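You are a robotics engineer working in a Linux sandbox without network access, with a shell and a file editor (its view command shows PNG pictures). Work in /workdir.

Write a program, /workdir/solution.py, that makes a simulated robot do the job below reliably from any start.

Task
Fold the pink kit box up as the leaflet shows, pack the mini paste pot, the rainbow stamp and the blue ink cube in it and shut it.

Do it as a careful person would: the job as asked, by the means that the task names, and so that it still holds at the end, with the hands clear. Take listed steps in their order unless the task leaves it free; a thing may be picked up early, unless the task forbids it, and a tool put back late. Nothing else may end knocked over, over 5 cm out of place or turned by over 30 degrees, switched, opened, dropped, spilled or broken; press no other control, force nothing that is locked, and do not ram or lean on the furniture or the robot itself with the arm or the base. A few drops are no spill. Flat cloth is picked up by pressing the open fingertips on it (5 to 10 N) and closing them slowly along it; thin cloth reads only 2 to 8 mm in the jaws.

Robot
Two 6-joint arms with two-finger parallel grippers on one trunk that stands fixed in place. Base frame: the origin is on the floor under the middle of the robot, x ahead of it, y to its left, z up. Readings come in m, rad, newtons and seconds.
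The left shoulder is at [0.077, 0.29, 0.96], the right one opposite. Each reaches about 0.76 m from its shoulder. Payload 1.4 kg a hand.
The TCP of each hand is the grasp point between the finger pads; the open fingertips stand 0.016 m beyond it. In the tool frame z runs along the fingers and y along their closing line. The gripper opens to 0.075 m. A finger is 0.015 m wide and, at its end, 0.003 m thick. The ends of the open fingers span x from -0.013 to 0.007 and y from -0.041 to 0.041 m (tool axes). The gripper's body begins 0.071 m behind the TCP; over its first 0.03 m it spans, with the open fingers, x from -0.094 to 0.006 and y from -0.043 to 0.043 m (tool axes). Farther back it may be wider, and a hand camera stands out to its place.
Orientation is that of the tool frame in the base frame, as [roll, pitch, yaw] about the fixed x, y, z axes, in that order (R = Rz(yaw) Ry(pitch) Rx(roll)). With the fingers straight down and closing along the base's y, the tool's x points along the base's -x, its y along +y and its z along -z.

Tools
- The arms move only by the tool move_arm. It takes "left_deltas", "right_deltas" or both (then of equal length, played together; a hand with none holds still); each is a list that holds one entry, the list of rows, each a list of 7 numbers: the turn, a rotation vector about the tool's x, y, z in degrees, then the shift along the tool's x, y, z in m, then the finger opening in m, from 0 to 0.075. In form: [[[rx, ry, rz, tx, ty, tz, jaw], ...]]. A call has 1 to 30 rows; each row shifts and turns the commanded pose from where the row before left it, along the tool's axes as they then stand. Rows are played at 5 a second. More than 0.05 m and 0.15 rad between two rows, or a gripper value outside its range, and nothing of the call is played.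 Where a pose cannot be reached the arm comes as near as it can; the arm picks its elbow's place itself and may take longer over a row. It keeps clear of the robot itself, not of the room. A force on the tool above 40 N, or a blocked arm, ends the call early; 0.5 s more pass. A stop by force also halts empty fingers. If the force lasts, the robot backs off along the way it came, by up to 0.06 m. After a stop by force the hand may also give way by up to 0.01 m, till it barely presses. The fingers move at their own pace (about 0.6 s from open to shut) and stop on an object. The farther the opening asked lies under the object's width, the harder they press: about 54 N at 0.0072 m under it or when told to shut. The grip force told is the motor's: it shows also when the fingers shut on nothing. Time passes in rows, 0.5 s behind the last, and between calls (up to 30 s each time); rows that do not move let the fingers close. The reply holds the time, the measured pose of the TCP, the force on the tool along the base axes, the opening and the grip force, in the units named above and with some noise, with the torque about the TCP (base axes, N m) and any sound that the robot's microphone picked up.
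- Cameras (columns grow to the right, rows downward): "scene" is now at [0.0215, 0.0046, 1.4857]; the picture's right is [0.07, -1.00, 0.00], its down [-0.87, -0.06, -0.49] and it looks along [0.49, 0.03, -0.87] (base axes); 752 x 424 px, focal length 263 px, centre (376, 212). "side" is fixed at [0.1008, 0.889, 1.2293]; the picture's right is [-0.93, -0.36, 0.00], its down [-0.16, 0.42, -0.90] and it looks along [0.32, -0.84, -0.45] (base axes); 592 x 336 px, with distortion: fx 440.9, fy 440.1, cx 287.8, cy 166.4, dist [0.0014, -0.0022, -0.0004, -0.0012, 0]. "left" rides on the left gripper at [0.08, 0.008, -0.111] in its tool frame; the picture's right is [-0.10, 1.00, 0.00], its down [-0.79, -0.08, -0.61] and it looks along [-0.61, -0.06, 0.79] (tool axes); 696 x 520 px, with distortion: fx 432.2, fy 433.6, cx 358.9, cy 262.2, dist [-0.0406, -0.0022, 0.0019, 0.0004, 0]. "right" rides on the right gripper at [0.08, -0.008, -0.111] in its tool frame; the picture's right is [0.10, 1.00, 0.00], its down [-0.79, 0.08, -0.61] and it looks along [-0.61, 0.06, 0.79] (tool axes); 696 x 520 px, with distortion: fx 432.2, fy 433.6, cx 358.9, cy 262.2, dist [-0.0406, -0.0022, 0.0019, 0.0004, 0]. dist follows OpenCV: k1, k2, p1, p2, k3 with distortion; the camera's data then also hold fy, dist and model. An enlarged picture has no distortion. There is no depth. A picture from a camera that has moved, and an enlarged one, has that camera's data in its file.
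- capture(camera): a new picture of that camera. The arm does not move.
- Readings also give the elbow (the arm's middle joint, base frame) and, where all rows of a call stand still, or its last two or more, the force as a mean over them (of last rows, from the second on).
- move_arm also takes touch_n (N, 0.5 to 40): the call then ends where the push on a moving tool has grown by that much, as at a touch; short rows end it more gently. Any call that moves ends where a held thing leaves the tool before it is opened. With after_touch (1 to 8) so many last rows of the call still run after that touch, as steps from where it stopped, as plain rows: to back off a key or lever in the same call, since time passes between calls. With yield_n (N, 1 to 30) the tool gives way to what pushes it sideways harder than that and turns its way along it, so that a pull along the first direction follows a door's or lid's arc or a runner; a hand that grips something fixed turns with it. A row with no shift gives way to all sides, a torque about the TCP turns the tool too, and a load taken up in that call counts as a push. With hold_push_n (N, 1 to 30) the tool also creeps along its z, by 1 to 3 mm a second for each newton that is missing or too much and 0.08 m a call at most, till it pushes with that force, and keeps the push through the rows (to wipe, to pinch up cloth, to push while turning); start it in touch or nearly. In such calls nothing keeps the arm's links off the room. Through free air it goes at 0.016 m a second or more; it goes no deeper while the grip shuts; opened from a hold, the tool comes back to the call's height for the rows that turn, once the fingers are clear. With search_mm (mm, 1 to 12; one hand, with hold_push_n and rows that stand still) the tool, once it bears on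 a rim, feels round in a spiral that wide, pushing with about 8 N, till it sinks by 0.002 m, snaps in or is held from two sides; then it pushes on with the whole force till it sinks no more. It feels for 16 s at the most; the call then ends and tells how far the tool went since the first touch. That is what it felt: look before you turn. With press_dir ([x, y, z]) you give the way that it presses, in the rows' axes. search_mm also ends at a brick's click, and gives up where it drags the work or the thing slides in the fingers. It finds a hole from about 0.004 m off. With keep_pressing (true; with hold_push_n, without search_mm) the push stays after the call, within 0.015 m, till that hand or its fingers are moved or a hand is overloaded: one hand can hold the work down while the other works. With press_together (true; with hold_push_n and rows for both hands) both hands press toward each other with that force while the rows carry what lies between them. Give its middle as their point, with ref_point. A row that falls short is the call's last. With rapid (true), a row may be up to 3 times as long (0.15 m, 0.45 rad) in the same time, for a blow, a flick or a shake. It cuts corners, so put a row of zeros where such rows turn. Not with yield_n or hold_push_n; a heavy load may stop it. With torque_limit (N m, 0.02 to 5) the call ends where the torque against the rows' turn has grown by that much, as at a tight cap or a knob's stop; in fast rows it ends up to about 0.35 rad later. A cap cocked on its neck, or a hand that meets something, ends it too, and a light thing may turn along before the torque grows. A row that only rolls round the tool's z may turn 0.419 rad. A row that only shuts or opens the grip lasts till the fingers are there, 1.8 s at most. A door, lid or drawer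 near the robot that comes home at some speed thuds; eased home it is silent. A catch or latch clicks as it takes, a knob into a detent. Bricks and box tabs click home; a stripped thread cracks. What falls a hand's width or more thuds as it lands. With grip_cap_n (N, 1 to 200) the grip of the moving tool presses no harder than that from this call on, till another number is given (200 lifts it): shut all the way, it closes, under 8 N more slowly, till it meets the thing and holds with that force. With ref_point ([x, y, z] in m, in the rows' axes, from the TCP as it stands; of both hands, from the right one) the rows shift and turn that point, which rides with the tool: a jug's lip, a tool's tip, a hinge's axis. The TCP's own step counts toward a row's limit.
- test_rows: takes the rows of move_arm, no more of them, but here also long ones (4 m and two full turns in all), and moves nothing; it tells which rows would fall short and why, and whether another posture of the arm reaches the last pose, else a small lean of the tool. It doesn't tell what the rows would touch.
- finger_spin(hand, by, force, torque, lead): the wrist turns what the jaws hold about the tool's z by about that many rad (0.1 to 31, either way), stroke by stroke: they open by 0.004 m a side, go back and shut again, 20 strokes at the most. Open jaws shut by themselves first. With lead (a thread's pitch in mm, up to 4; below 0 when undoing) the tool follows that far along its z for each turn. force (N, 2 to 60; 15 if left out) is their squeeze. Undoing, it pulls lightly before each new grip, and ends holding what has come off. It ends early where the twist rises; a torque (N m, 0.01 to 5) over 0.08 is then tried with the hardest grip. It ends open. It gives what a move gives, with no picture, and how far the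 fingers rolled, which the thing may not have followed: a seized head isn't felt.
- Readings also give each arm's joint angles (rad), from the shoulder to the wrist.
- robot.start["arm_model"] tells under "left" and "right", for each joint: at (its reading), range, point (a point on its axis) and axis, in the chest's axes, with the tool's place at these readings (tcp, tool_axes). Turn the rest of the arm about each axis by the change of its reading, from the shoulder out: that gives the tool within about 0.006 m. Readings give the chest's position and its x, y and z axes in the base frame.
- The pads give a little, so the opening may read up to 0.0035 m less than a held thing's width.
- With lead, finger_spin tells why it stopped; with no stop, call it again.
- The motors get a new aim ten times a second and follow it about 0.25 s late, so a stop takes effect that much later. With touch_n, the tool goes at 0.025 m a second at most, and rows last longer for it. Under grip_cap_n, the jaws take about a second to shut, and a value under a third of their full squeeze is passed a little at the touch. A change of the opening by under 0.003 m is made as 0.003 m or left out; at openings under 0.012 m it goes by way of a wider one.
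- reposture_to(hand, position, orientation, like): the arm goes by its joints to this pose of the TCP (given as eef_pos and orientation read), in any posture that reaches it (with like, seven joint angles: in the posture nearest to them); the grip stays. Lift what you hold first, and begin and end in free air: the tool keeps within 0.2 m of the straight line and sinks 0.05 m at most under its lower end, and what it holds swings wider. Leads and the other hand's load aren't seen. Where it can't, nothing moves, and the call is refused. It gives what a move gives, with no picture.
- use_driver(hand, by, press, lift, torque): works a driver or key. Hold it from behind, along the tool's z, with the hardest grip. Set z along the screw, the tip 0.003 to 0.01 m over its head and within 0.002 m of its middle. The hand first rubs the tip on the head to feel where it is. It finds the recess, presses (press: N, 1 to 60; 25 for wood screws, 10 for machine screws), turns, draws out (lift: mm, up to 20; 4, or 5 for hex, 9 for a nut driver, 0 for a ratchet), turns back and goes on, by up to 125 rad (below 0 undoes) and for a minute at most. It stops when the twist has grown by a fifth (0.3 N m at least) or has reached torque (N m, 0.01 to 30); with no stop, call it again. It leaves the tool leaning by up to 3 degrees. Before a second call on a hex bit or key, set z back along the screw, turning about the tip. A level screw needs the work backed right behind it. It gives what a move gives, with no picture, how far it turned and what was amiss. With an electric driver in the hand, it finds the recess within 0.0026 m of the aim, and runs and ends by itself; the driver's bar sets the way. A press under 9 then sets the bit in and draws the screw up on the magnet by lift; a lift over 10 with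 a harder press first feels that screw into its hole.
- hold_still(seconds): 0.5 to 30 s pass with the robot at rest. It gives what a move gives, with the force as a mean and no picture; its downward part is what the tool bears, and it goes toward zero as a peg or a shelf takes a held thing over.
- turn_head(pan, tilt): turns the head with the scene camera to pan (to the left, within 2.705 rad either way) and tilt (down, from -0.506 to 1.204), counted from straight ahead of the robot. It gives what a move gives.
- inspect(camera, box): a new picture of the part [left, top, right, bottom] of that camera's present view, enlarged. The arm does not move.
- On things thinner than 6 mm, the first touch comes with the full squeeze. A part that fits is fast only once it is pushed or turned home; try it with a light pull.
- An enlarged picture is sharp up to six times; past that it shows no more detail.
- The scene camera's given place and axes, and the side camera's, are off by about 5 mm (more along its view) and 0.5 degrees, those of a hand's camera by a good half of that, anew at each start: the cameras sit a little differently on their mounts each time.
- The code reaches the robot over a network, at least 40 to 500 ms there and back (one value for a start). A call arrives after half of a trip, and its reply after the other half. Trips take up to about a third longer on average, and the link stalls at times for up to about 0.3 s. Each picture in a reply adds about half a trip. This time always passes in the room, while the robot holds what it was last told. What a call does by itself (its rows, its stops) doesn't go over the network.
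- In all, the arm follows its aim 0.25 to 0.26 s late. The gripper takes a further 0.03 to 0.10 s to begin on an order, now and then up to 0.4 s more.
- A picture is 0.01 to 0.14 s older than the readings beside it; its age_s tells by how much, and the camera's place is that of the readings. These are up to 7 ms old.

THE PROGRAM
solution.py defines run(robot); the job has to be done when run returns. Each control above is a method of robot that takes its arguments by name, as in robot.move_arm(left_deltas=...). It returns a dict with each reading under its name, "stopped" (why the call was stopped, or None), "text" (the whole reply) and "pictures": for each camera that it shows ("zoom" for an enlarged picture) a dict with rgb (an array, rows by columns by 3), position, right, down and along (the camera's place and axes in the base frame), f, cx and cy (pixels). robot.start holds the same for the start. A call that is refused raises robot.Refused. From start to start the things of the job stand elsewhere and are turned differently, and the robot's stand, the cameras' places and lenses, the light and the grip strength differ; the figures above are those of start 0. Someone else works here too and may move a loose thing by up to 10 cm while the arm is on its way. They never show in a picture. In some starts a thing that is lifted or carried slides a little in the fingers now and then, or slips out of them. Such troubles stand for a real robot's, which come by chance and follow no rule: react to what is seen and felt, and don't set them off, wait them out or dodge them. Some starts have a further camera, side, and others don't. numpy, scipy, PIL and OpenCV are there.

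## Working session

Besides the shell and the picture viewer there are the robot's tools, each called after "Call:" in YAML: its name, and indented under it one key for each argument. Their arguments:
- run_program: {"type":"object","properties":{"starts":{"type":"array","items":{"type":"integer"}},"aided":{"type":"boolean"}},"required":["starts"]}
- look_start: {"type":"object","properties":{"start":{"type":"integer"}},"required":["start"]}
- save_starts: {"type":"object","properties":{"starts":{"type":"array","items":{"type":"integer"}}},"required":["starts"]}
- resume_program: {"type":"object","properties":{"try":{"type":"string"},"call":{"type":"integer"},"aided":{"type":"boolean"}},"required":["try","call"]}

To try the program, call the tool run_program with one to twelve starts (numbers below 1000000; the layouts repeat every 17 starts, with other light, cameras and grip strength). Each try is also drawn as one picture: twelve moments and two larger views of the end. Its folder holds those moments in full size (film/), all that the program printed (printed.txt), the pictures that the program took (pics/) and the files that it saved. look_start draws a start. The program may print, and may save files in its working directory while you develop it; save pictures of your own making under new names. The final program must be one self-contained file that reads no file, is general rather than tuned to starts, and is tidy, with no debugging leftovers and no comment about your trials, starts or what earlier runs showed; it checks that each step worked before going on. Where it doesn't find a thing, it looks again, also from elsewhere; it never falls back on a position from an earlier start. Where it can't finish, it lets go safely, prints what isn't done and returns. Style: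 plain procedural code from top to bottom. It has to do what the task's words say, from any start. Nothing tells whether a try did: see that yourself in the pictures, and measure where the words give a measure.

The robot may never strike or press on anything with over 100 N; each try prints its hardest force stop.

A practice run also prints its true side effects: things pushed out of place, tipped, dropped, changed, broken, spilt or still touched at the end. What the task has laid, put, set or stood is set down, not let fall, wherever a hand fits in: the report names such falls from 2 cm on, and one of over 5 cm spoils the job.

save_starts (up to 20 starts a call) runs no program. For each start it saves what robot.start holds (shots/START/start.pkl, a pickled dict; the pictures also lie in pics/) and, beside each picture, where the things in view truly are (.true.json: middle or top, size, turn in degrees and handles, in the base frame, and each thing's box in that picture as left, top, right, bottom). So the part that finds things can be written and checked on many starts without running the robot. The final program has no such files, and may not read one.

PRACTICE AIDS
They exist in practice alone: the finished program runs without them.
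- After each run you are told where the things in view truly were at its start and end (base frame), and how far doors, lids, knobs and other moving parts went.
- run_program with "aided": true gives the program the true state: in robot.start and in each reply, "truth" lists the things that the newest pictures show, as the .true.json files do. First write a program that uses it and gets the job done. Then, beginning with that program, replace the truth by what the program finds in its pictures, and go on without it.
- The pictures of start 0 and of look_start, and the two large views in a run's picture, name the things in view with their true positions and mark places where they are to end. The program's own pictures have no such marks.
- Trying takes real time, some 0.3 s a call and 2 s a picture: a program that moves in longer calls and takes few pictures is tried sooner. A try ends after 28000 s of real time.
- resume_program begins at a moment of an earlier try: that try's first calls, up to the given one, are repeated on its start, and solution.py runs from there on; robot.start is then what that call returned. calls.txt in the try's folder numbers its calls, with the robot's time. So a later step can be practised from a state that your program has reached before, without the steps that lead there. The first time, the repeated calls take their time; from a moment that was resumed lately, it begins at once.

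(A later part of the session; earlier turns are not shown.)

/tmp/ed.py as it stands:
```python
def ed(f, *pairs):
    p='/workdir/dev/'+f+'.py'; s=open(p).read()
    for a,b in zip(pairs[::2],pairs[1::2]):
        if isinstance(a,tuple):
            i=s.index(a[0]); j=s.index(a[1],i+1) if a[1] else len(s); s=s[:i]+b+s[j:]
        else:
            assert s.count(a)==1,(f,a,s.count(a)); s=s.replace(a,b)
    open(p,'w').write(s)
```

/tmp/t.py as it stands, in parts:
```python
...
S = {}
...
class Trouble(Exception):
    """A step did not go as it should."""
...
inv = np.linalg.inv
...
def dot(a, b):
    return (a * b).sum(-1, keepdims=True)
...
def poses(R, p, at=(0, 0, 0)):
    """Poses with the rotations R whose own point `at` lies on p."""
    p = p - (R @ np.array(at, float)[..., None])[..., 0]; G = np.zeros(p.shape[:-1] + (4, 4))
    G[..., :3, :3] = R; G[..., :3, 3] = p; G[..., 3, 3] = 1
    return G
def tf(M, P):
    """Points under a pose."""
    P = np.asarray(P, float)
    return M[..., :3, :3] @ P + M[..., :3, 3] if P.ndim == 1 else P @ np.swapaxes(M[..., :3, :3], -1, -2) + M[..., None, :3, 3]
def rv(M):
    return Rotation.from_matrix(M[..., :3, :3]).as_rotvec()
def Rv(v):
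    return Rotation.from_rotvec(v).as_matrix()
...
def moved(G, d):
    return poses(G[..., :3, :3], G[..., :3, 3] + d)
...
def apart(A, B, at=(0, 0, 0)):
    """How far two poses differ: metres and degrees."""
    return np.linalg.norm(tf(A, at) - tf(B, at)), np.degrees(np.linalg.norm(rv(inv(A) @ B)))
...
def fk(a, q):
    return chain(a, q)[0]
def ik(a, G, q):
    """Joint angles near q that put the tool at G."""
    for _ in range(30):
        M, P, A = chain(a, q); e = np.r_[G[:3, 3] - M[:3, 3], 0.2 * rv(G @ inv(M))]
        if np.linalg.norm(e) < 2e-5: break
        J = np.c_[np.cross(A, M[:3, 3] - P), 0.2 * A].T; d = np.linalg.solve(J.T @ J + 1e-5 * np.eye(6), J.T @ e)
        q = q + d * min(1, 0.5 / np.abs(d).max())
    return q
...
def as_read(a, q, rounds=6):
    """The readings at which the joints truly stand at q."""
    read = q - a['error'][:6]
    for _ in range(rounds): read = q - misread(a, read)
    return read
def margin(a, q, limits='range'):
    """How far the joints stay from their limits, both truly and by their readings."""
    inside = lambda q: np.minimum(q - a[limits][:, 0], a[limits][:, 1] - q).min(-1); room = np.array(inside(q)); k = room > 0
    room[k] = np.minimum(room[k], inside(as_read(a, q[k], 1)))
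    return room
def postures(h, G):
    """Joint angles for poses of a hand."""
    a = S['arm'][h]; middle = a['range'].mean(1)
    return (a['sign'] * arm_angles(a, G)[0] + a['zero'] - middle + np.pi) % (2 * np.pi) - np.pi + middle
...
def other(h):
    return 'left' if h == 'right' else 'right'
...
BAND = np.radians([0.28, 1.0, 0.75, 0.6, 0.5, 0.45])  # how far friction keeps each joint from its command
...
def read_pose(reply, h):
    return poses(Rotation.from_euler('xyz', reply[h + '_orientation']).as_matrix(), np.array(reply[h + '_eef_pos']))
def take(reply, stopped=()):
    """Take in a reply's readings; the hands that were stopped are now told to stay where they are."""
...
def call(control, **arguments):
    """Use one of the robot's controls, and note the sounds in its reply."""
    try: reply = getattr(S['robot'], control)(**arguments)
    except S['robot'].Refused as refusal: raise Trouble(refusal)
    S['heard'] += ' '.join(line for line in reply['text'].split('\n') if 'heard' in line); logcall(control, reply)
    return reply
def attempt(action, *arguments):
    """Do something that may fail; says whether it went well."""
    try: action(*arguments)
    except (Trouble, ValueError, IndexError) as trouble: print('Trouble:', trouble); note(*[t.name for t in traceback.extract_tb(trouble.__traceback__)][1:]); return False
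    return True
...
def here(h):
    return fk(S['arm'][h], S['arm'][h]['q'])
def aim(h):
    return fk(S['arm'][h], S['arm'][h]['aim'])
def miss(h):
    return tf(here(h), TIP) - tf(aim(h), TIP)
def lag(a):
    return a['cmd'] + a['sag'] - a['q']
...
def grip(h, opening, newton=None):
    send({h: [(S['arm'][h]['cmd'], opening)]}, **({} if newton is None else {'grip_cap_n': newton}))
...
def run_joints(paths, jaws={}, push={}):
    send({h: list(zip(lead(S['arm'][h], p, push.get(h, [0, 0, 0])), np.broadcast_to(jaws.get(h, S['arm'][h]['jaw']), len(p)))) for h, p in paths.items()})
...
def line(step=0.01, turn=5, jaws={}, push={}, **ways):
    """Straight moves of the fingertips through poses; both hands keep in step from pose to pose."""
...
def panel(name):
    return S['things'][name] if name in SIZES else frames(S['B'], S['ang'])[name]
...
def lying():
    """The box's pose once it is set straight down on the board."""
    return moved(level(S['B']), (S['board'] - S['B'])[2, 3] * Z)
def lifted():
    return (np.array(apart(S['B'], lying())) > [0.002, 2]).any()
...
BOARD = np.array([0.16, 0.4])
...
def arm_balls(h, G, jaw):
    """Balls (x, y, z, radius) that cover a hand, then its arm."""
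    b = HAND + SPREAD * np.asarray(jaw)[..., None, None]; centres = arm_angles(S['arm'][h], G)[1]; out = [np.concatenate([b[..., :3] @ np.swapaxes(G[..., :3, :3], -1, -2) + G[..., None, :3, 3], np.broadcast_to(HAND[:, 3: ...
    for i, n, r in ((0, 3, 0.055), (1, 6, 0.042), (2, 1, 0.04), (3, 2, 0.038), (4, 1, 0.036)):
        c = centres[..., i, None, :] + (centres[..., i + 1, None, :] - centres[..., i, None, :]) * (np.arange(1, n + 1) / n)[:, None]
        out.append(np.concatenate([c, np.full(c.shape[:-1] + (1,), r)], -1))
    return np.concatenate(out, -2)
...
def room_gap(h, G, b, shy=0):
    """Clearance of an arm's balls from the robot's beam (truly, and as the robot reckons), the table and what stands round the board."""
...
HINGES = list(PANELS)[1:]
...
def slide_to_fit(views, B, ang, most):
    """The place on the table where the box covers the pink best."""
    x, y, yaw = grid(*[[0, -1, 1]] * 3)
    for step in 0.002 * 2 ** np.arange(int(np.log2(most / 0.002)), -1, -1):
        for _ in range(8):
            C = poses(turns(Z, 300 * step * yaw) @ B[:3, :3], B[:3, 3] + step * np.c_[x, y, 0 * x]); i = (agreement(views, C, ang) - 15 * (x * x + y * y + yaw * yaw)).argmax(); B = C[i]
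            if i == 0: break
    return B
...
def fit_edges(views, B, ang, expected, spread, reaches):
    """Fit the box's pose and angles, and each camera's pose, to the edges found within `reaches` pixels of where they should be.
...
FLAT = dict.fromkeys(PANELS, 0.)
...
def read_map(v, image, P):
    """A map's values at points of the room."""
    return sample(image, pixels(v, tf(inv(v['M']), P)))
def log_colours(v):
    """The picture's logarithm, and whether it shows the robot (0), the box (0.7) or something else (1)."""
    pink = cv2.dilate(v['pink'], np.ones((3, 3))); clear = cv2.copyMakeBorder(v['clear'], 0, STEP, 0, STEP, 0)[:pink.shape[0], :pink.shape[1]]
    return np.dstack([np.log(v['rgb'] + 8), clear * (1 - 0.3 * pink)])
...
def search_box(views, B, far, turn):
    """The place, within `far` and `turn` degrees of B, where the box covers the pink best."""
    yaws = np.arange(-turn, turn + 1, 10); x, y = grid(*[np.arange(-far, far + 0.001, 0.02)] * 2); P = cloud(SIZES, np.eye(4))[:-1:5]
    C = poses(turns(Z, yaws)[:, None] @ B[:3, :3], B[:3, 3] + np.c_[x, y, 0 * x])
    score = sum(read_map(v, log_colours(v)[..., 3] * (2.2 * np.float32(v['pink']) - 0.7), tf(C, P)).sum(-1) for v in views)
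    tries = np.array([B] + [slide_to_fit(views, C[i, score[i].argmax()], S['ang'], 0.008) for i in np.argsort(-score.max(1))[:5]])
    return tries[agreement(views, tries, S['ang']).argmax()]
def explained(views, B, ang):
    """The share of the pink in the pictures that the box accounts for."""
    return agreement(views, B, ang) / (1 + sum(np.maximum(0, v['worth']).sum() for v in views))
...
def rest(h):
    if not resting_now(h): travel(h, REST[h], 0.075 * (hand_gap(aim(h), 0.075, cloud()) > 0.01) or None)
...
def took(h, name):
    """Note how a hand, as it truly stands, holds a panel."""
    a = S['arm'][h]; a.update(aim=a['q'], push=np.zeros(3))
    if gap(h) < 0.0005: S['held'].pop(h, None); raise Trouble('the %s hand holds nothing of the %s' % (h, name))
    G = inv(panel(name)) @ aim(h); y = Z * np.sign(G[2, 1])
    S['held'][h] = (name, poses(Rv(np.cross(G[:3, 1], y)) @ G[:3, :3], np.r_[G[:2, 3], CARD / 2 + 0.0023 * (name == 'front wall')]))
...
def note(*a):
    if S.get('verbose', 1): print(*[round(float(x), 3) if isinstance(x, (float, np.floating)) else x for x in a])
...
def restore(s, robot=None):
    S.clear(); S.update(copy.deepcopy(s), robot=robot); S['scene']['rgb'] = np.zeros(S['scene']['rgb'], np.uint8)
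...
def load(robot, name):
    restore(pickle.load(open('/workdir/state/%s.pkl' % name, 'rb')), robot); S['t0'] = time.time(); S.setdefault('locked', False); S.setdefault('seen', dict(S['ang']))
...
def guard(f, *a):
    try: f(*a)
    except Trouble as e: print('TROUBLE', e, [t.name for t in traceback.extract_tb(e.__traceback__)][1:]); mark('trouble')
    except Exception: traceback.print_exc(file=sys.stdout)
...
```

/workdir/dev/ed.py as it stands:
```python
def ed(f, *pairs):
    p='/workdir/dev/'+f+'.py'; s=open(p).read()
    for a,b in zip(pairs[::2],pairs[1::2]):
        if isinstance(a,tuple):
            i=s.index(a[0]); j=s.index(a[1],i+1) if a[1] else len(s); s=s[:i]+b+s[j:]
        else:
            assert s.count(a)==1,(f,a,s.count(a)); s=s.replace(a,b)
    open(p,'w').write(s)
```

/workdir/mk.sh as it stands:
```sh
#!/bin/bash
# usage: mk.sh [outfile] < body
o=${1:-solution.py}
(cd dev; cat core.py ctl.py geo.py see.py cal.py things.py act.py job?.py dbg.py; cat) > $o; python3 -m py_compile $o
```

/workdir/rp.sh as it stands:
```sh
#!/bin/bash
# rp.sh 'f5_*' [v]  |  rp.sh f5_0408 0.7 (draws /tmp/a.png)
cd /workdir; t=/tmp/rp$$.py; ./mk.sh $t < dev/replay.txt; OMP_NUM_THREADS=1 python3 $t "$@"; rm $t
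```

View /tmp/a.png

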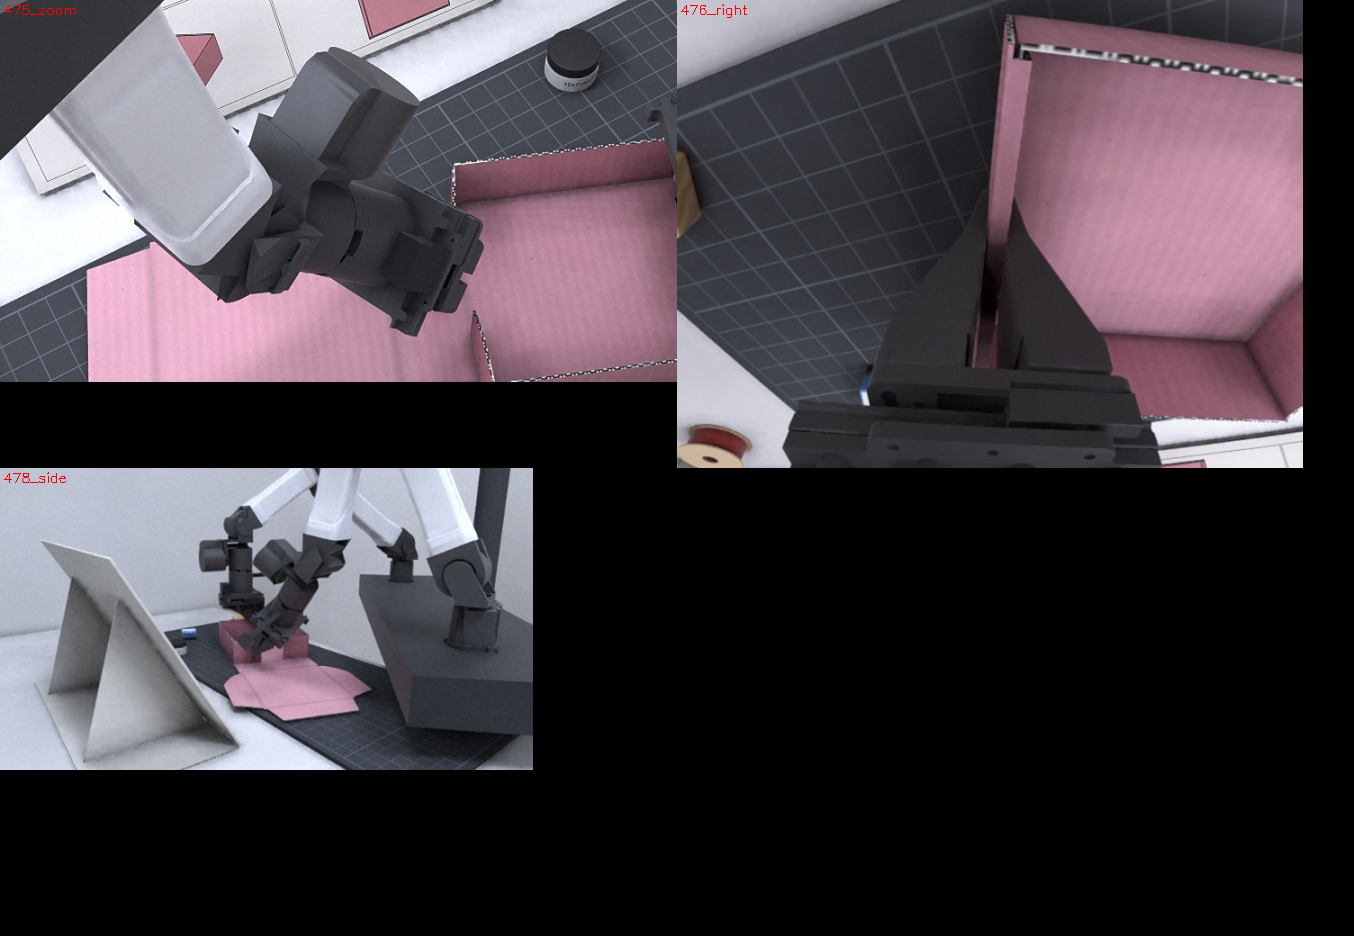

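```bash
cd /workdir && sed -n '/^OK fold the left back/,/^OK roll/p' data/log_g2.txt | cut -c1-200; grep -h STOP data/log_g*.txt | cut -c1-200; grep -h -B1 -A3 "Trouble" data/log_g*.txt | cut -c1-220 | grep -v "^LOOK"
```

```text
OK fold the left back ear 310 ls=81 lfe=84 lbe=88 rs=80 rfe=82 rbe=84 rlw=2 608s
== roll the front wall
hold left side right 0.24
LOOK 314 r  B 1/0.1>1/0.1 rs 80>80(76) 
  held 321 0 0 0 g1.0 
  raised 322 1 0 -1 g1.0 
  down 324 -1 -1 1 g1.0 
LOOK 331 lr  B 1/0.2>1/0.3 
roll the inner wall right 1.00
squeeze the front wall right 0.50
brace left 1.27
LOOK 335 l  B 1/0.3>0/0.3 rs 80>80(76) 
  held 343 0 0 0 g1.0 
LOOK 348 r H B 1/0.5>1/0.2 
  up 350 -3 3 -5 g0.0 
  braced 351 -2 -1 -1 g1.0 
  borne 358 -9 -5 -6 g0.0 
  off 361 -5 2 -4 g0.0 
LOOK 364 r H B 1/0.2>1/0.2 fw 50>45(50) iw 85>95(91) stamp 7 
  at 367 0 0 0 g70.0 
  up 368 -1 0 -5 g70.4 
STOP 375 stopped in row 1 (right hand): the held thing left the tool; the commanded pose is now the measured one
  squeezed 376 -2 3 1 g13.3 
OK squeezed 376 fw=90 wt=90 iw=90 ls=90 lfe=90 lbe=88 rs=90 rfe=90 rbe=81 721s
  shut 378 0 0 1 g5.8 fw=90 wt=72 iw=108 bw=3 ls=89 lfe=90 lbe=87 rs=89 rfe=90 rbe=81 B 2/1
HEARD 385 heard: click, click
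  down 385 -1 -1 -5 g6.5 
  open 387 1 -2 -4 g20.4 fw=90 wt=86 iw=93 bw=3 ls=89 lfe=90 lbe=87 rs=89 rfe=90 rbe=81 B 3/1
LOOK 398 lr  B 28/0.9>3/0.6 
OK roll the front wall 398 fw=90 wt=90 iw=90 ls=90 lfe=90 lbe=87 rs=90 rfe=90 rbe=81 rlw=2 757s
STOP 534 stopped in row 6 (right hand): the held thing left the tool; the commanded pose is now the measured one
STOP 535 stopped in row 1 (right hand): the held thing left the tool; the commanded pose is now the measured one
STOP 375 stopped in row 1 (right hand): the held thing left the tool; the commanded pose is now the measured one
Trouble: the lid lies 24 mm from where it was expected
go shut_lid look_again
== shut the lid
--
Trouble: the mini paste pot is not to be seen
go pack shift_thing look_again
== pack the mini paste pot
--
STOP 535 stopped in row 1 (right hand): the held thing left the tool; the commanded pose is now the measured one
Trouble: the blue ink cube is not in the grip
go pack shift_thing check_grip
== pack the blue ink cube
--
  bent 198 0 -1 -1 g0.8 
Trouble: the left hand cannot reach so far
go start_sides bend follow line
OK start the sides 206 fw=3 wt=-12 iw=10 ls=33 llw=14 rs=72 396s
```

```bash
cd /workdir && ./mk.sh <<'E'
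def body():
    h='left'; a=S['arm'][h]
    pr=lambda t: print(t, (miss(h)*1e3).round(), np.degrees(a['q']-a['aim']).round(1), 'cmd', np.degrees(a['cmd']-a['aim']).round(1), np.degrees(lag(S['arm']['right'])).round(1))
    rest(h); pr('rest')
    G = fk(a, a['sent']); r = call('reposture_to', hand=h, position=G[:3, 3].tolist(), orientation=Rotation.from_matrix(G[:3, :3]).as_euler('xyz').tolist(), like=np.insert(a['sent'], 2, 0).tolist())
    print(r['text'][:260]); take(r); pr('anchored')
    line(left=moved(aim(h),0.03*X)); pr('x'); line(left=moved(aim(h),-0.03*X)); pr('-x')
    rows=[[0,0,0,-0.04,0,0,0.03]]*20
    r=call('move_arm', left_deltas=[rows]); print(r['stopped'], [l for l in r['text'].split('\n') if 'reach' in l or 'command' in l]); take(r,[h]); print(np.degrees(a['read']).round(1))
    r=call('move_arm', left_deltas=[[[0,0,0,0.02,0,0,0.03]]*2]); print(np.round(tf(inv(fk(a,a['read'])), read_pose(r,h)[:3,3]),4), r['stopped'])
def run(robot):
    d = pickle.load(open('/workdir/data/g2_0417.pkl', 'rb')); restore(d['prior'], robot); guard(body)
E
```

```text
(no output)
```

Call:
resume_program:
  try: "058_start19"
  call: 415
  aided: true

```text
start 19: the program ran to its end; ended at 822 s after 6 calls; force stops 0; side effects: kit box front is still touched; kit box inner is still touched; picture: runs/060_start19/film.png
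truly, at the start (base frame, m): pink kit box middle [0.35, 0.104, 0.739], turned 47.0 degrees; mini paste pot middle [0.586, 0.061, 0.752], turned -40.0 degrees; pink kit box inside top [0.349, 0.105, 0.74], turned 47.0 degrees; rainbow stamp middle [0.41, -0.118, 0.749], turned 60.0 degrees; blue ink cube middle [0.599, -0.055, 0.748], turned 25.0 degrees; pink kit box back wall middle [0.268, 0.179, 0.739], turned to -0.0 degrees (shut 90.0, open 0.0); black project board middle [0.345, 0.115, 0.734], turned -43.0 degrees; pink kit box left back ear middle [0.196, 0.1, 0.739], turned to 0.0 degrees (shut 90.0, open 0.0); pink kit box right back ear middle [0.341, 0.257, 0.739], turned to 0.0 degrees (shut 90.0, open 0.0); pink kit box left side middle [0.277, 0.025, 0.739], turned to -0.0 degrees (shut 90.0, open 0.0); pink kit box right side middle [0.422, 0.183, 0.739], turned to -0.0 degrees (shut 90.0, open 0.0); pink kit box left front ear middle [0.359, -0.05, 0.739], turned to -0.0 degrees (shut 90.0, open 0.0); pink kit box lid middle [0.19, 0.251, 0.739], turned to 0.0 degrees (shut 90.0, open 0.0); pink kit box front wall middle [0.431, 0.029, 0.739], turned to -0.0 degrees (shut 90.0, open 0.0); pink kit box left lid wing middle [0.12, 0.182, 0.739], turned to 0.0 degrees (shut 90.0, open 0.0); pink kit box right lid wing middle [0.253, 0.326, 0.739], turned to 0.0 degrees (shut 90.0, open 0.0)
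truly, at the end (base frame, m): pink kit box middle [0.406, 0.008, 0.739], turned 25.0 degrees; mini paste pot middle [0.586, 0.061, 0.752], turned -40.0 degrees; pink kit box inside top [0.406, 0.009, 0.74], turned 25.0 degrees; rainbow stamp middle [0.503, -0.213, 0.749], turned 107.0 degrees; blue ink cube middle [0.599, -0.055, 0.748], turned 25.0 degrees; pink kit box inner wall middle [0.44, -0.065, 0.766], turned to 94.5 degrees (shut 90.0, open 0.0); pink kit box front wall middle [0.441, -0.069, 0.765], turned to 90.0 degrees (shut 90.0, open 0.0); pink kit box wall top middle [0.44, -0.067, 0.791], turned to 86.0 degrees (shut 90.0, open 0.0); pink kit box left front ear middle [0.393, -0.089, 0.765], turned to 89.6 degrees (shut 90.0, open 0.0); pink kit box left side middle [0.332, -0.026, 0.765], turned to 89.1 degrees (shut 90.0, open 0.0); pink kit box right side middle [0.48, 0.042, 0.765], turned to 89.1 degrees (shut 90.0, open 0.0); pink kit box left back ear middle [0.322, 0.061, 0.765], turned to 86.9 degrees (shut 90.0, open 0.0); pink kit box right back ear middle [0.419, 0.109, 0.765], turned to 81.2 degrees (shut 90.0, open 0.0); pink kit box back wall middle [0.36, 0.108, 0.74], turned to 2.4 degrees (shut 90.0, open 0.0); black project board middle [0.345, 0.115, 0.734], turned -43.0 degrees; pink kit box lid middle [0.315, 0.206, 0.742], turned to -2.0 degrees (shut 90.0, open 0.0)
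truly, parts that move: pink kit box back wall turns from 90 (shut) to 0 (open) degrees: -0 at the start, -0 to 2.4 on the way, 2.4 at the end; pink kit box left back ear turns from 90 (shut) to 0 (open) degrees: 0 at the start, 0 to 87 on the way, 86.9 at the end; pink kit box right back ear turns from 90 (shut) to 0 (open) degrees: 0 at the start, 0 to 81.2 on the way, 81.2 at the end; pink kit box left side turns from 90 (shut) to 0 (open) degrees: -0 at the start, -0 to 89.1 on the way, 89.1 at the end; pink kit box right side turns from 90 (shut) to 0 (open) degrees: -0 at the start, -0 to 89.1 on the way, 89.1 at the end; pink kit box left front ear turns from 90 (shut) to 0 (open) degrees: -0 at the start, -0 to 89.6 on the way, 89.6 at the end; pink kit box lid turns from 90 (shut) to 0 (open) degrees: 0 at the start, -2 to 0 on the way, -2 at the end; pink kit box front wall turns from 90 (shut) to 0 (open) degrees: -0 at the start, -0 to 90 on the way, 90 at the end
rest [  1.  -9. -12.] [-4.  -0.4  4.2 -2.3 -6.9 -4.1] cmd [ 0.1  1.1 -1.3  0.7  0.7 -0.3] [ 0.1  2.5  1.4 -1.9  0.5  0.8]
time_s: 815.4
left_eef_pos: [0.2471, 0.4469, 0.9522]
left_orientation: [-3.127, 0.33, 2.043]
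left_force: [-1.3, -1.7, -1.7]
left_moment: [-0.02, -0.08, 0.04]
left_finger_gap: 0.0748
left_finger_force: 0.1
left_joint angles: [-0.714, -0.08, 0.0, 1.993, 1.323, 1
anchored [-0.  3. -2.] [-0.3  0.9 -0.4  0.2  0.3 -0.9] cmd [ 0.1  1.1 -1.3  0.7  0.7 -0.3] [ 0.1  2.5  1.4 -1.9  0.5  0.8]
x [-1.  1. -1.] [-0.1  0.9 -0.6  0.7  0.2 -0.2] cmd [ 0.4  1.2 -1.5  0.1 -0.3  0.5] [ 0.1  2.5  1.4 -1.9  0.5  0.8]
-x [ 1. -0.  2.] [ 0.5  0.3 -0.6  0.5  0.3  0.2] cmd [ 0.2 -0.6 -0.1  1.   0.8  0.1] [ 0.1  2.5  1.4 -1.9  0.5  0.8]
None ['left hand out of reach, approached as far as the arm can: row 10 (row 10: joint 4 at its end (1 is at the shoulder); short by 0.033 m and 0.0 rad)']
[ 24.4  23.   55.   86.9  77.5 -36.9]
[ 0.0396 -0.0002  0.002 ] None
```

```bash
cd /workdir && cp -r dev dev_ctx11 && cd dev && python3 - <<'E'
from ed import ed
ed('ctl', ('def play(', 'def grip('), '''def shortened(rows):
    """The rows with others put between them wherever a step would be too long."""
    ways = {h: np.vstack([np.r_[S['arm'][h]['sent'], 0], r]) for h, r in rows.items()}; cuts = 1
    for h, r in ways.items():
        G = fk(S['arm'][h], r[:, :6]); D = inv(G[:-1]) @ G[1:]
        cuts = np.maximum(cuts, np.maximum(np.linalg.norm(D[:, :3, 3], axis=1) / 0.045, np.linalg.norm(rv(D), axis=1) / 0.135).astype(int) + 1)
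    return {h: np.array([np.r_[q, b[6]] for a, b, n in zip(r, r[1:], cuts) for q in np.linspace(a[:6], b[:6], n + 1)[1:]]) for h, r in ways.items()}
def play(rows, **options):
    """Play rows of six joint readings and an opening for each hand; go on where the robot stops because a grip has emptied."""
    while len(next(iter(rows.values()))):
        rows = shortened(rows); deltas = {}
        for h, r in rows.items():
            a = S['arm'][h]; G = fk(a, np.vstack([a['sent'], r[:30, :6]])); D = inv(G[:-1]) @ G[1:]
            deltas[h + '_deltas'] = [np.c_[np.degrees(rv(D)), D[:, :3, 3], np.clip(r[:30, 6], 0, 0.075)].tolist()]
        try: reply = call('move_arm', **deltas, **options)
        except Trouble:
            for h in rows: S['arm'][h]['aim'] = S['arm'][h]['q']
            raise
        why = str(reply['stopped'] or ''); short = [line for line in reply['text'].split('\\n') if 'out of reach' in line]
        for h, r in rows.items(): S['arm'][h].update(sent=r[:30][-1, :6], jaw=r[:30][-1, 6])
        if 'left the tool' in why:
            idle = {h: np.r_[a['sent'], a['jaw']][None] for h, a in S['arm'].items() if h not in rows}
            for h, a in S['arm'].items(): a['sent'] = ik(a, read_pose(reply, h), a['read'])
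            take(reply); rows = {h: r[int(why.split('row ')[1].split()[0]) - 1:] for h, r in rows.items()}
            if idle: play(idle)
        elif why or short: take(reply, H if why else rows); raise Trouble(why + ' '.join(short))
        else: take(reply); rows = {h: r[30:] for h, r in rows.items()}
def send(commands, **options):
    """Send lists of (joint command, opening) to the hands."""
    n = max(len(c) for c in commands.values()); rows = {}
    for h, c in commands.items():
        a = S['arm'][h]; q, jaws = map(np.array, zip(*c, *c[-1:] * (n - len(c))))
        rows[h] = np.c_[np.clip(as_read(a, q), a['range'][:, 0] + 0.004, a['range'][:, 1] - 0.004), jaws]
    play(rows, **options)
def anchor(h):
    """Give a hand its command anew as a whole pose, should the steps sent no longer add up to it."""
    a = S['arm'][h]; G = fk(a, a['sent']); turn = Rotation.from_matrix(G[:3, :3]).as_euler('xyz'); note('ANCHOR', h, np.degrees(lag(a)).round(1))
    take(call('reposture_to', hand=h, position=G[:3, 3].tolist(), orientation=turn.tolist(), like=np.insert(a['sent'], 2, 0).tolist())); note(np.degrees(lag(a)).round(1))
''',
"run_joints({h: list(path)}, {h: jaw})\n", "run_joints({h: list(path)}, {h: jaw})\n    if (np.abs(lag(a)) > 1.6 * BAND + 0.01).any() and not S['arm'][other(h)]['push'].any(): attempt(anchor, h)\n")
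E
cd ..; sed -n '/^OK fold the flap/,$p' data/log_g10.txt | cut -c1-140 | head -48; grep -h "^LOOK.* H " data/log_g{0,10,12,15,8}.txt | grep BAD | cut -c1-150 | head -40
```

```text
OK fold the flap 501 fw=90 wt=90 iw=90 bw=23 l=5 flap=64 ls=90 lfe=90 lbe=88 llw=93 rs=90 rfe=90 rbe=99 rlw=95 1053s
== pack the mini paste pot
move mini paste pot right 1.424 12.0 [ 0.35 -0.  ]
LOOK 505 r  B 3/0.1>3/0.1 l 5>1(7) flap 64>65(62) 
  grip 509 -4 0 -4 g39.5 
  put 514 -4 -2 0 g39.5 
LOOK 520 lr  B 2/0.0>1/0.1 
OK pack the mini paste pot 520 fw=90 wt=90 iw=90 bw=22 l=5 flap=64 ls=90 lfe=90 lbe=89 llw=93 rs=90 rfe=90 rbe=99 rlw=95 1076s
== pack the rainbow stamp
move rainbow stamp right 1.716 24.0 [0.35 0.06]
LOOK 524 r  B 1/0.2>2/0.0 flap 64>65(62) 
  grip 527 5 2 2 g34.7 
  put 536 -1 1 4 g34.7 
LOOK 542 lr  B 2/0.0>1/0.0 flap 65>65(62) 
OK pack the rainbow stamp 542 fw=90 wt=90 iw=90 bw=22 l=5 flap=65 ls=90 lfe=90 lbe=89 llw=93 rs=90 rfe=90 rbe=103 rlw=95 1103s
== pack the blue ink cube
move blue ink cube right 2.472 30.0 [0.42 0.01]
LOOK 546 r  B 1/0.0>2/0.0 flap 65>65(62) rbe 103>101(98) 
  grip 554 -1 1 0 g35.3 
  put 559 0 -1 1 g35.3 
LOOK 565 lr  B 2/0.0>1/0.1 flap 65>65(62) 
OK pack the blue ink cube 565 fw=90 wt=90 iw=90 bw=23 l=4 flap=65 ls=90 lfe=90 lbe=90 llw=93 rs=90 rfe=90 rbe=104 rlw=95 1128s
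== shut the lid
shut the lid left 2.81
hold the tray right 0.07
LOOK 569 r  B 1/0.0>2/0.2 bw 23>28(21) flap 65>65(62) rbe 104>103(98) BAD
  held 572 0 0 0 g5.6 
LOOK 577 l H B 2/0.1>2/0.2 
Trouble: the lid lies 24 mm from where it was expected
go shut_lid look_again
LOOK 585 lr  B 3/0.1>2/0.1 l 5>3(7) flap 64>65(62) 
== shut the lid
shut the lid left 2.79
hold the tray right 0.06
LOOK 589 r  B 1/0.1>3/0.1 bw 24>28(21) 
  held 592 0 0 0 g5.6 
LOOK 596 l H B 2/0.1>3/0.2 l -2>2(7) pot 5? cube 7? 
  rise 599 -2 0 0 g0.0 
  fall 604 -2 -1 0 g0.0 
  fall 605 -3 -1 -1 g0.0 
  fall 606 -2 0 1 g0.0 
LOOK 608 r  B 3/0.2>1/0.1 llw 93>101(92) cube 8? BAD
tuck the flap in right 1.10
LOOK 612 r  B 1/0.1>1/0.0 llw 92>105(92) cube 8? BAD
  flap 619 0 0 0 g0.0 
  flap 620 0 1 -1 g0.0 
  flap 621 0 6 -1 g0.0 
  end 622 -1 6 0 g0.0 
LOOK 585 l H B 1/0.3>2/0.4 llw 96>97(92) rlw 104>104(93) BAD
LOOK 432 l H B 4/1.5>3/0.7 cube 10 BAD
LOOK 452 lr H B 5/6.0>6/6.0 [-1, 1, -5][-6, 0, 0] bw 22>41(28) flap 0>-4(-9) lbe 88>91(88) BAD
LOOK 455 l H B 4/1.1>5/0.4 [-1, 0, -5][0, 0, 0] bw 28>25(20) lbe 91>91(88) BAD
LOOK 477 l H B 4/1.1>5/0.3 [-1, 1, -5][0, 0, 0] BAD
LOOK 482 l H B 1/0.7>5/1.6 [0, 1, -5][2, 0, 0] BAD
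LOOK 392 r H B 0/0.2>0/0.1 ls 90>93(90) rs 89>90(86) rfe 95>96(87) BAD
LOOK 485 l H B 6/0.7>11/0.8 [0, -7, -9][0, 1, 0] lbe 96>95(99) stamp 5? BAD
LOOK 489 l H B 1/1.4>9/1.5 [0, -2, -9][1, 1, 0] cube 14 BAD
LOOK 506 lr H B 7/0.9>6/0.9 [-1, 1, -6][0, 1, 0] flap -7>-5(-10) rbe 90>92(88) BAD
LOOK 509 l H B 6/0.8>12/0.9 [-1, -8, -10][-1, 1, 0] lbe 97>96(99) rbe 92>91(88) BAD
LOOK 514 l H B 1/0.4>4/0.6 [1, -2, -4][0, 0, 0] BAD
LOOK 380 l H B 1/0.1>1/0.1 rlw 22>12(23) stamp 25 BAD
LOOK 393 lr H B 1/0.4>1/0.4 stamp 23 BAD
LOOK 411 lr H B 1/0.4>1/0.4 stamp 25 BAD
LOOK 414 l H B 2/0.4>7/0.6 [1, 0, -7][1, 0, 0] BAD
LOOK 419 l H B 2/2.2>3/0.6 rlw 1>1(23) BAD
LOOK 455 lr H B 3/0.0>3/0.3 bw 22>31(24) stamp 22 BAD
LOOK 416 r H B 1/0.0>1/0.0 lfe 84>84(88) lbe 91>91(87) rfe 86>95(84) BAD
LOOK 460 l H B 3/0.5>7/1.4 [0, -1, -7][1, 0, 0] stamp 6 BAD
LOOK 482 l H B 3/1.1>7/0.5 [0, -4, -6][0, 0, 0] BAD
LOOK 511 l H B 2/0.9>4/0.4 [0, -1, -4][0, 0, 0] pot 6? BAD
```

```bash
cd /workdir/dev && python3 - <<'E'
from ed import ed
ed('things', ('def find_board(', '    for step, n in'), '''def slim(v):
    """What is needed of a picture to find the board."""
    return dict(M=v['M'], f=v['f'], centre=v['centre'], map=np.ascontiguousarray(log_colours(v)[..., 1::2]))
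def find_board(views):
    """Fit the board's outline to where dark meets light; gives the share of the outline that was seen so."""
    u, v = np.arange(-0.15, 0.151, 0.01), np.arange(-0.39, 0.391, 0.01)
    P = np.vstack([np.c_[u, 0 * u + BOARD[1], 0 * u], np.c_[0 * v + BOARD[0], v, 0 * v]]); out = np.repeat([Y, X], [len(u), len(v)], 0); P, out = np.vstack([P, -P]), np.vstack([out, -out])
    def contrast(C, view, width):
        foot = P - 0.008 * Z * (dot(tf(inv(S['board']), view['M'][:3, 3]) - P, out) > 0)
        inside, outside = (read_map(view, view['map'], tf(C, foot + s * width * out)) for s in (-1, 1))
        return np.clip(np.exp(outside[..., 0] - inside[..., 0]) - 1, -0.3, 1.5) * (np.minimum(inside[..., 1], outside[..., 1]) > 0.99)
''',
("score = 0; width", "        i = score.sum(1)"), '''score = 0
        for view in views: score = score + piecemeal(contrast, C, view, max(0.0012, step))
''',
"sum(likeness(name, C, view, *m) for view, m in zip(views, maps))", "sum(piecemeal(likeness, C, name, view, *m) for view, m in zip(views, maps))",
"def likeness(name, C,", "def likeness(C, name,",
"""    for h, (name, _) in list(S['held'].items()):
        if not S['arm'][h]['push'].any(): took(h, name)
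""", """    for h, (name, held) in list(S['held'].items()):
        if not S['arm'][h]['push'].any() and (np.array(apart(panel(name) @ held, here(h))) > [0.006, 4]).any(): took(h, name)
""")
ed('core', "# ---- the arms' kinematics", '''def piecemeal(function, items, *arguments):
    """Work through a long array a part at a time."""
    return np.concatenate([function(items[i:i + 1000], *arguments) for i in range(0, len(items), 1000)])
# ---- the arms' kinematics''')
ed('job5', "find_board([v])", "find_board([slim(v)])", "own.append(v)", "own.append(slim(v))")
ed('geo', ("    q = postures(h, G); free", "    score = score[ok] + 40"), '''    def ease(G):
        q = postures(h, G); free = margin(S['arm'][h], q, 'safe').min(1)
        return np.where((free > 0.07) & (np.abs(np.diff(q, axis=1)).max((1, 2), initial=0) < 2), 6 * np.maximum(0, 0.35 - free), np.inf)
    if len(G) == 0: return 0, np.inf
    score = cost + piecemeal(ease, G) + 0.8 * S['again'] * np.random.default_rng(S['again']).random(len(G)); ok = np.flatnonzero(np.isfinite(score))
    ok = ok[np.argsort(score[ok])[:1500]]; balls = arm_balls(h, G[ok], jaw); fixed = room_gap(h, G[ok], balls).min(1)
''')
ed('core', "heard='', locked=False)", "heard='', locked=False, again=0)")
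ed('dbg', "S.setdefault('locked', False);", "S.setdefault('again', 0);", "S.update(copy.deepcopy(s), robot=robot);", "S.update(copy.deepcopy(s), robot=robot); S.setdefault('again', 0);")
ed('see', "def fit_edges(views, B, ang, expected, spread, reaches):", "def fit_edges(views, B, ang, spread, reaches, pivot=(0, 0, 0)):",
("    expected: pose and angles;", "    for reach in reaches"), '''    spread: how far the pose (about the box's point `pivot`), the angles and each camera may be off. The cameras' poses are changed in the views."""
    n = 6 + len(HINGES); spread = np.maximum(1e-7, spread); home = [v['M'] for v in views]; x = np.zeros(n + 6 * len(views))
    unpack = lambda x: (B @ poses(Rv(x[..., :3]), x[..., 3:6] + pivot, pivot), {**ang, **{k: ang[k] + np.degrees(x[..., 6 + j]) for j, k in enumerate(HINGES)}})
''',
"""    B, ang = unpack(x)
    return B, {k: float(a) for k, a in ang.items()}""", """    C, a = unpack(x)
    return C, {k: float(a[k]) for k in a}""",
("    handled = S['held']", "def unsure"), '''    pushed = any(a['push'].any() for a in S['arm'].values()); pivot = np.zeros(3)
    if S['held'] and not pushed:
        h = next(iter(S['held'])); B = here(h) @ inv(aim(h)) @ B; pivot = tf(inv(B), here(h)[:3, 3]); pose = [0.04, 0.04, 0.05, 0.002, 0.002, 0.001]
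    elif pushed and lifted(): pose = [0.04, 0.04, 0.05, 0.006, 0.006, 0.004]
    else: pose = [0, 0, 0.05, 0.006, 0.006, 0]; B = lying()
    if not (pushed or S['held']):
        B = slide_to_fit(views, B, ang, 0.016)
        if explained(views, B, ang) < 0.75: B = search_box(views, B, 0.12, 40)
    for reaches in ((8, 4), (4, 2)):
        ang = scan_hinges(views, B, ang, S['ang'], spread)
        for v, M in zip(views, homes): v['M'] = M
        B, new, cov, _ = fit_edges(views, B, ang, np.r_[pose, np.radians(list(spread.values())), cameras], reaches, pivot)
        sure = dict(zip(HINGES, np.degrees(np.sqrt(np.diag(cov)[6:])))); ang.update({n: min(new[n], MOST.get(n, 180)) for n in HINGES if spread[n] and sure[n] < 4})
    S['B'], S['ang'], S['seen'] = B, ang, {n: ang[n] for n in HINGES if sure[n] < 2.5}
''',
"def scan_hinges(", "MOST = {n: 100 if 'ear' in n else 95 for n in HINGES if n not in ('wall top', 'inner wall')}  # card springs back to no more than this\ndef scan_hinges(",
"most = 100 if len(group) > 1 else 125; loose", "loose", "np.arange(0, most + 9, step)", "np.arange(0, 109 if len(group) > 1 else 100, step)")
ed('cal', "S['B'], FLAT, (S['B'], FLAT), np", "S['B'], FLAT, np")
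E
cd ..; ./rp.sh 'g10_*,g12_*,g15_*,g8_*' > /tmp/new.txt; tail -1 /tmp/new.txt; sed 's/ BAD//' /tmp/new.txt | cut -c1-150
```

```text
37 bad of 220 1.1 s each
g10_0029  calibrate B 0/0.0>0/0.0 pot 1000? stamp 433
g10_0432 l twist B 4/1.5>3/0.7 cube 10
g10_0452 lr attempt B 5/6.0>6/6.0 [-1, 1, -5][-6, 0, 0] bw 22>41(28) flap 0>-4(-9) lbe 88>91(88)
g10_0455 l twist B 4/1.1>5/0.4 [-1, 0, -5][0, 0, 0] bw 28>25(20) lbe 91>91(88)
g10_0477 l twist B 4/1.1>5/0.3 [-1, 1, -5][0, 0, 0]
g10_0482 l look_again B 1/0.7>5/1.6 [0, 1, -5][2, 0, 0]
g10_0569 r look_again B 1/0.0>2/0.2 bw 23>28(21) flap 65>65(62) rbe 104>103(98)
g10_0608 r shut_lid B 3/0.2>1/0.1 llw 93>101(92) cube 8?
g10_0612 r look_again B 1/0.1>1/0.0 llw 92>105(92) cube 8?
g10_0638 lr attempt B 1/0.1>1/0.0 flap 88>100(86) llw 92>116(92) cube 7?
g12_0379 lr attempt B 2/0.2>1/0.0 lfe 90>101(84) rfe 90>96(87)
g12_0383 l look_again B 1/0.1>1/0.0 iw 111>113(130)
g12_0392 r look_again B 0/0.2>0/0.1 ls 90>93(90) rs 89>90(86) rfe 95>96(87)
g12_0485 l twist B 6/0.7>11/0.8 [0, -7, -9][0, 1, 0] lbe 96>95(99) stamp 5?
g12_0489 l look_again B 1/1.4>9/1.5 [0, -2, -9][1, 1, 0] cube 14
g12_0506 lr attempt B 7/0.9>6/0.9 [-1, 1, -6][0, 1, 0] flap -7>-5(-10) rbe 90>92(88)
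g12_0509 l twist B 6/0.8>12/0.9 [-1, -8, -10][-1, 1, 0] lbe 97>96(99) rbe 92>91(88)
g12_0514 l look_again B 1/0.4>4/0.6 [1, -2, -4][0, 0, 0]
g12_0543 r look_again B 2/0.1>1/0.0 flap 63>64(61) pot 10
g12_0546 r look_again B 1/0.1>1/0.1 pot 10
g12_0654 lr attempt B 2/0.1>1/0.1 flap 88>65(86) lbe 92>86(90) llw 100>100(94)
g15_0132 l look_again B 1/0.0>0/0.0 stamp 8
g15_0380 l look_again B 1/0.1>1/0.1 rlw 22>12(23) stamp 25
g15_0393 lr attempt B 1/0.4>1/0.4 stamp 23
g15_0411 lr attempt B 1/0.4>1/0.4 stamp 25
g15_0414 l twist B 2/0.4>7/0.6 [1, 0, -7][1, 0, 0]
g15_0419 l look_again B 2/2.2>3/0.6 rlw 1>1(23)
g15_0455 lr attempt B 3/0.0>3/0.3 bw 22>31(24) stamp 22
g15_0591 r shut_lid B 2/0.3>1/0.3 llw 92>101(93)
g15_0616 lr attempt B 1/0.1>0/0.0 llw 96>116(93)
g8_0283 l look_again B 0/0.0>3/0.4 fw -0>-12(0) rs 78>81(75)
g8_0369 r look_again B 0/0.0>1/0.0 rs 80>80(77) rfe 85>92(84)
g8_0416 r look_again B 1/0.0>1/0.0 lfe 84>84(88) lbe 91>91(87) rfe 86>95(84)
g8_0460 l twist B 3/0.5>7/1.4 [0, -1, -7][1, 0, 0] stamp 6
g8_0482 l twist B 3/1.1>7/0.5 [0, -4, -6][0, 0, 0]
g8_0511 l look_again B 2/0.9>4/0.4 [0, -1, -4][0, 0, 0] pot 6?
g8_0636 lr attempt B 3/0.3>0/0.2 l 92>91(94) flap 88>93(86) llw 93>101(93)
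37 bad of 220 1.1 s eachTraceback (most recent call last):
  File "<stdin>", line 36, in <module>
  File "/workdir/dev/ed.py", line 7, in ed
    assert s.count(a)==1,(f,a,s.count(a)); s=s.replace(a,b)
           ^^^^^^^^^^^^^
AssertionError: ('core', "heard='', locked=False)", 0)
```

```bash
cd /workdir/dev && cp /tmp/new.txt /tmp/old.txt && python3 - <<'E'
from ed import ed
ed('ctl', "heard='', locked=False)", "heard='', locked=False, again=0)")
ed('dbg', "S.setdefault('locked', False);", "", "S.update(copy.deepcopy(s), robot=robot);", "S.update(copy.deepcopy(s), robot=robot); S.setdefault('again', 0);")
ed('see', "def fit_edges(views, B, ang, expected, spread, reaches):", "def fit_edges(views, B, ang, spread, reaches, pivot=(0, 0, 0)):",
("    expected: pose and angles;", "    for reach in reaches"), '''    spread: how far the pose (about the box's point `pivot`), the angles and each camera may be off. The cameras' poses are changed in the views."""
    n = 6 + len(HINGES); spread = np.maximum(1e-7, spread); home = [v['M'] for v in views]; x = np.zeros(n + 6 * len(views))
    unpack = lambda x: (B @ poses(Rv(x[..., :3]), x[..., 3:6] + pivot, pivot), {**ang, **{k: ang[k] + np.degrees(x[..., 6 + j]) for j, k in enumerate(HINGES)}})
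''',
"""    B, ang = unpack(x)
    return B, {k: float(a) for k, a in ang.items()}""", """    C, a = unpack(x)
    return C, {k: float(a[k]) for k in a}""",
("    handled = S['held']", "def unsure"), '''    pushed = any(a['push'].any() for a in S['arm'].values()); pivot = np.zeros(3)
    if S['held'] and not pushed:
        h = next(iter(S['held'])); B = here(h) @ inv(aim(h)) @ B; pivot = tf(inv(B), here(h)[:3, 3]); pose = [0.04, 0.04, 0.05, 0.002, 0.002, 0.001]
    elif pushed and lifted(): pose = [0.04, 0.04, 0.05, 0.006, 0.006, 0.004]
    else: pose = [0, 0, 0.05, 0.006, 0.006, 0]; B = lying()
    if not (pushed or S['held']):
        B = slide_to_fit(views, B, ang, 0.016)
        if explained(views, B, ang) < 0.75: B = search_box(views, B, 0.12, 40)
    for reaches in ((8, 4), (4, 2)):
        ang = scan_hinges(views, B, ang, S['ang'], spread)
        for v, M in zip(views, homes): v['M'] = M
        B, new, cov, _ = fit_edges(views, B, ang, np.r_[pose, np.radians(list(spread.values())), cameras], reaches, pivot)
        sure = dict(zip(HINGES, np.degrees(np.sqrt(np.diag(cov)[6:])))); ang.update({n: min(new[n], MOST.get(n, 180)) for n in HINGES if spread[n] and sure[n] < 4})
    S['B'], S['ang'], S['seen'] = B, ang, {n: ang[n] for n in HINGES if sure[n] < 2.5}
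''',
"def scan_hinges(", "MOST = {n: 100 if 'ear' in n else 95 for n in HINGES if n not in ('wall top', 'inner wall')}  # card springs back to no more than this\ndef scan_hinges(",
"most = 100 if len(group) > 1 else 125; loose", "loose", "np.arange(0, most + 9, step)", "np.arange(0, 109 if len(group) > 1 else 100, step)")
ed('cal', "S['B'], FLAT, (S['B'], FLAT), np", "S['B'], FLAT, np")
E
cd ..; ./rp.sh 'g10_*,g12_*,g15_*,g8_*' > /tmp/new.txt; diff /tmp/old.txt /tmp/new.txt | grep '^>' | sed 's/ BAD//' | cut -c1-150
```

```text
> g10_0452 lr attempt B 5/6.0>9/6.5 [-1, 1, -9][-7, 0, 0] bw 22>33(28) lbe 88>83(88)
> g10_0638 lr attempt B 1/0.1>1/0.0 flap 88>95(86) llw 92>88(92) cube 7?
> g12_0379 lr attempt B 2/0.2>1/0.0 lfe 90>96(84) rfe 90>96(87)
> g12_0506 lr attempt B 7/0.9>11/1.6 [-1, 1, -11][-1, 1, 0] flap -7>-5(-10) rbe 90>93(88) stamp 6
> g12_0509 l twist B 6/0.8>11/1.1 [0, -7, -8][-1, 1, 0]
> g12_0535 r look_again B 1/0.1>1/0.0 flap 63>72(61) stamp 6
> g12_0543 r look_again B 2/0.1>1/0.0 pot 10
> g12_0654 lr attempt B 2/0.1>1/0.1 flap 88>65(86) lbe 92>86(90)
> g15_0393 lr attempt B 1/0.4>1/0.5 stamp 24
> g15_0411 lr attempt B 1/0.4>2/0.3 stamp 25
> g15_0419 l look_again B 2/2.2>2/0.8 rlw 1>1(23)
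> g15_0433 lr attempt B 3/0.2>2/1.0 bw 22>28(25) stamp 24
> g15_0436 l twist B 4/0.2>2/0.8 stamp 9
> g15_0455 lr attempt B 3/0.0>3/0.8 stamp 17
> g8_0636 lr attempt B 3/0.3>0/0.2 l 92>91(94) flap 88>93(86) llw 93>84(93)
> 24 bad of 220 1.1 s each
```

```bash
cd /workdir; ./rp.sh g15_0393 0.62; python3 - <<'E'
import pickle,numpy as np
d=pickle.load(open('/workdir/data/g15_0393.pkl','rb')); np.set_printoptions(precision=3,suppress=True)
B=np.linalg.inv(d['prior']['board'])
for n in ['rainbow stamp','blue ink cube','mini paste pot']: print(n,(B@d['M'][n])[:3,3] if n in d['M'] else None,(B@d['prior']['things'][n])[:3,3])
E
```

```text
g15_0393 lr attempt B 1/0.4>1/0.5 stamp 24 BAD
1 bad of 1 0.9 s each
rainbow stamp [ 0.167 -0.3   -0.002] [ 0.167 -0.3   -0.002]
blue ink cube [-0.126 -0.363 -0.   ] [-0.127 -0.362  0.   ]
mini paste pot [ 0.113 -0.365 -0.   ] [ 0.114 -0.365  0.   ]
```

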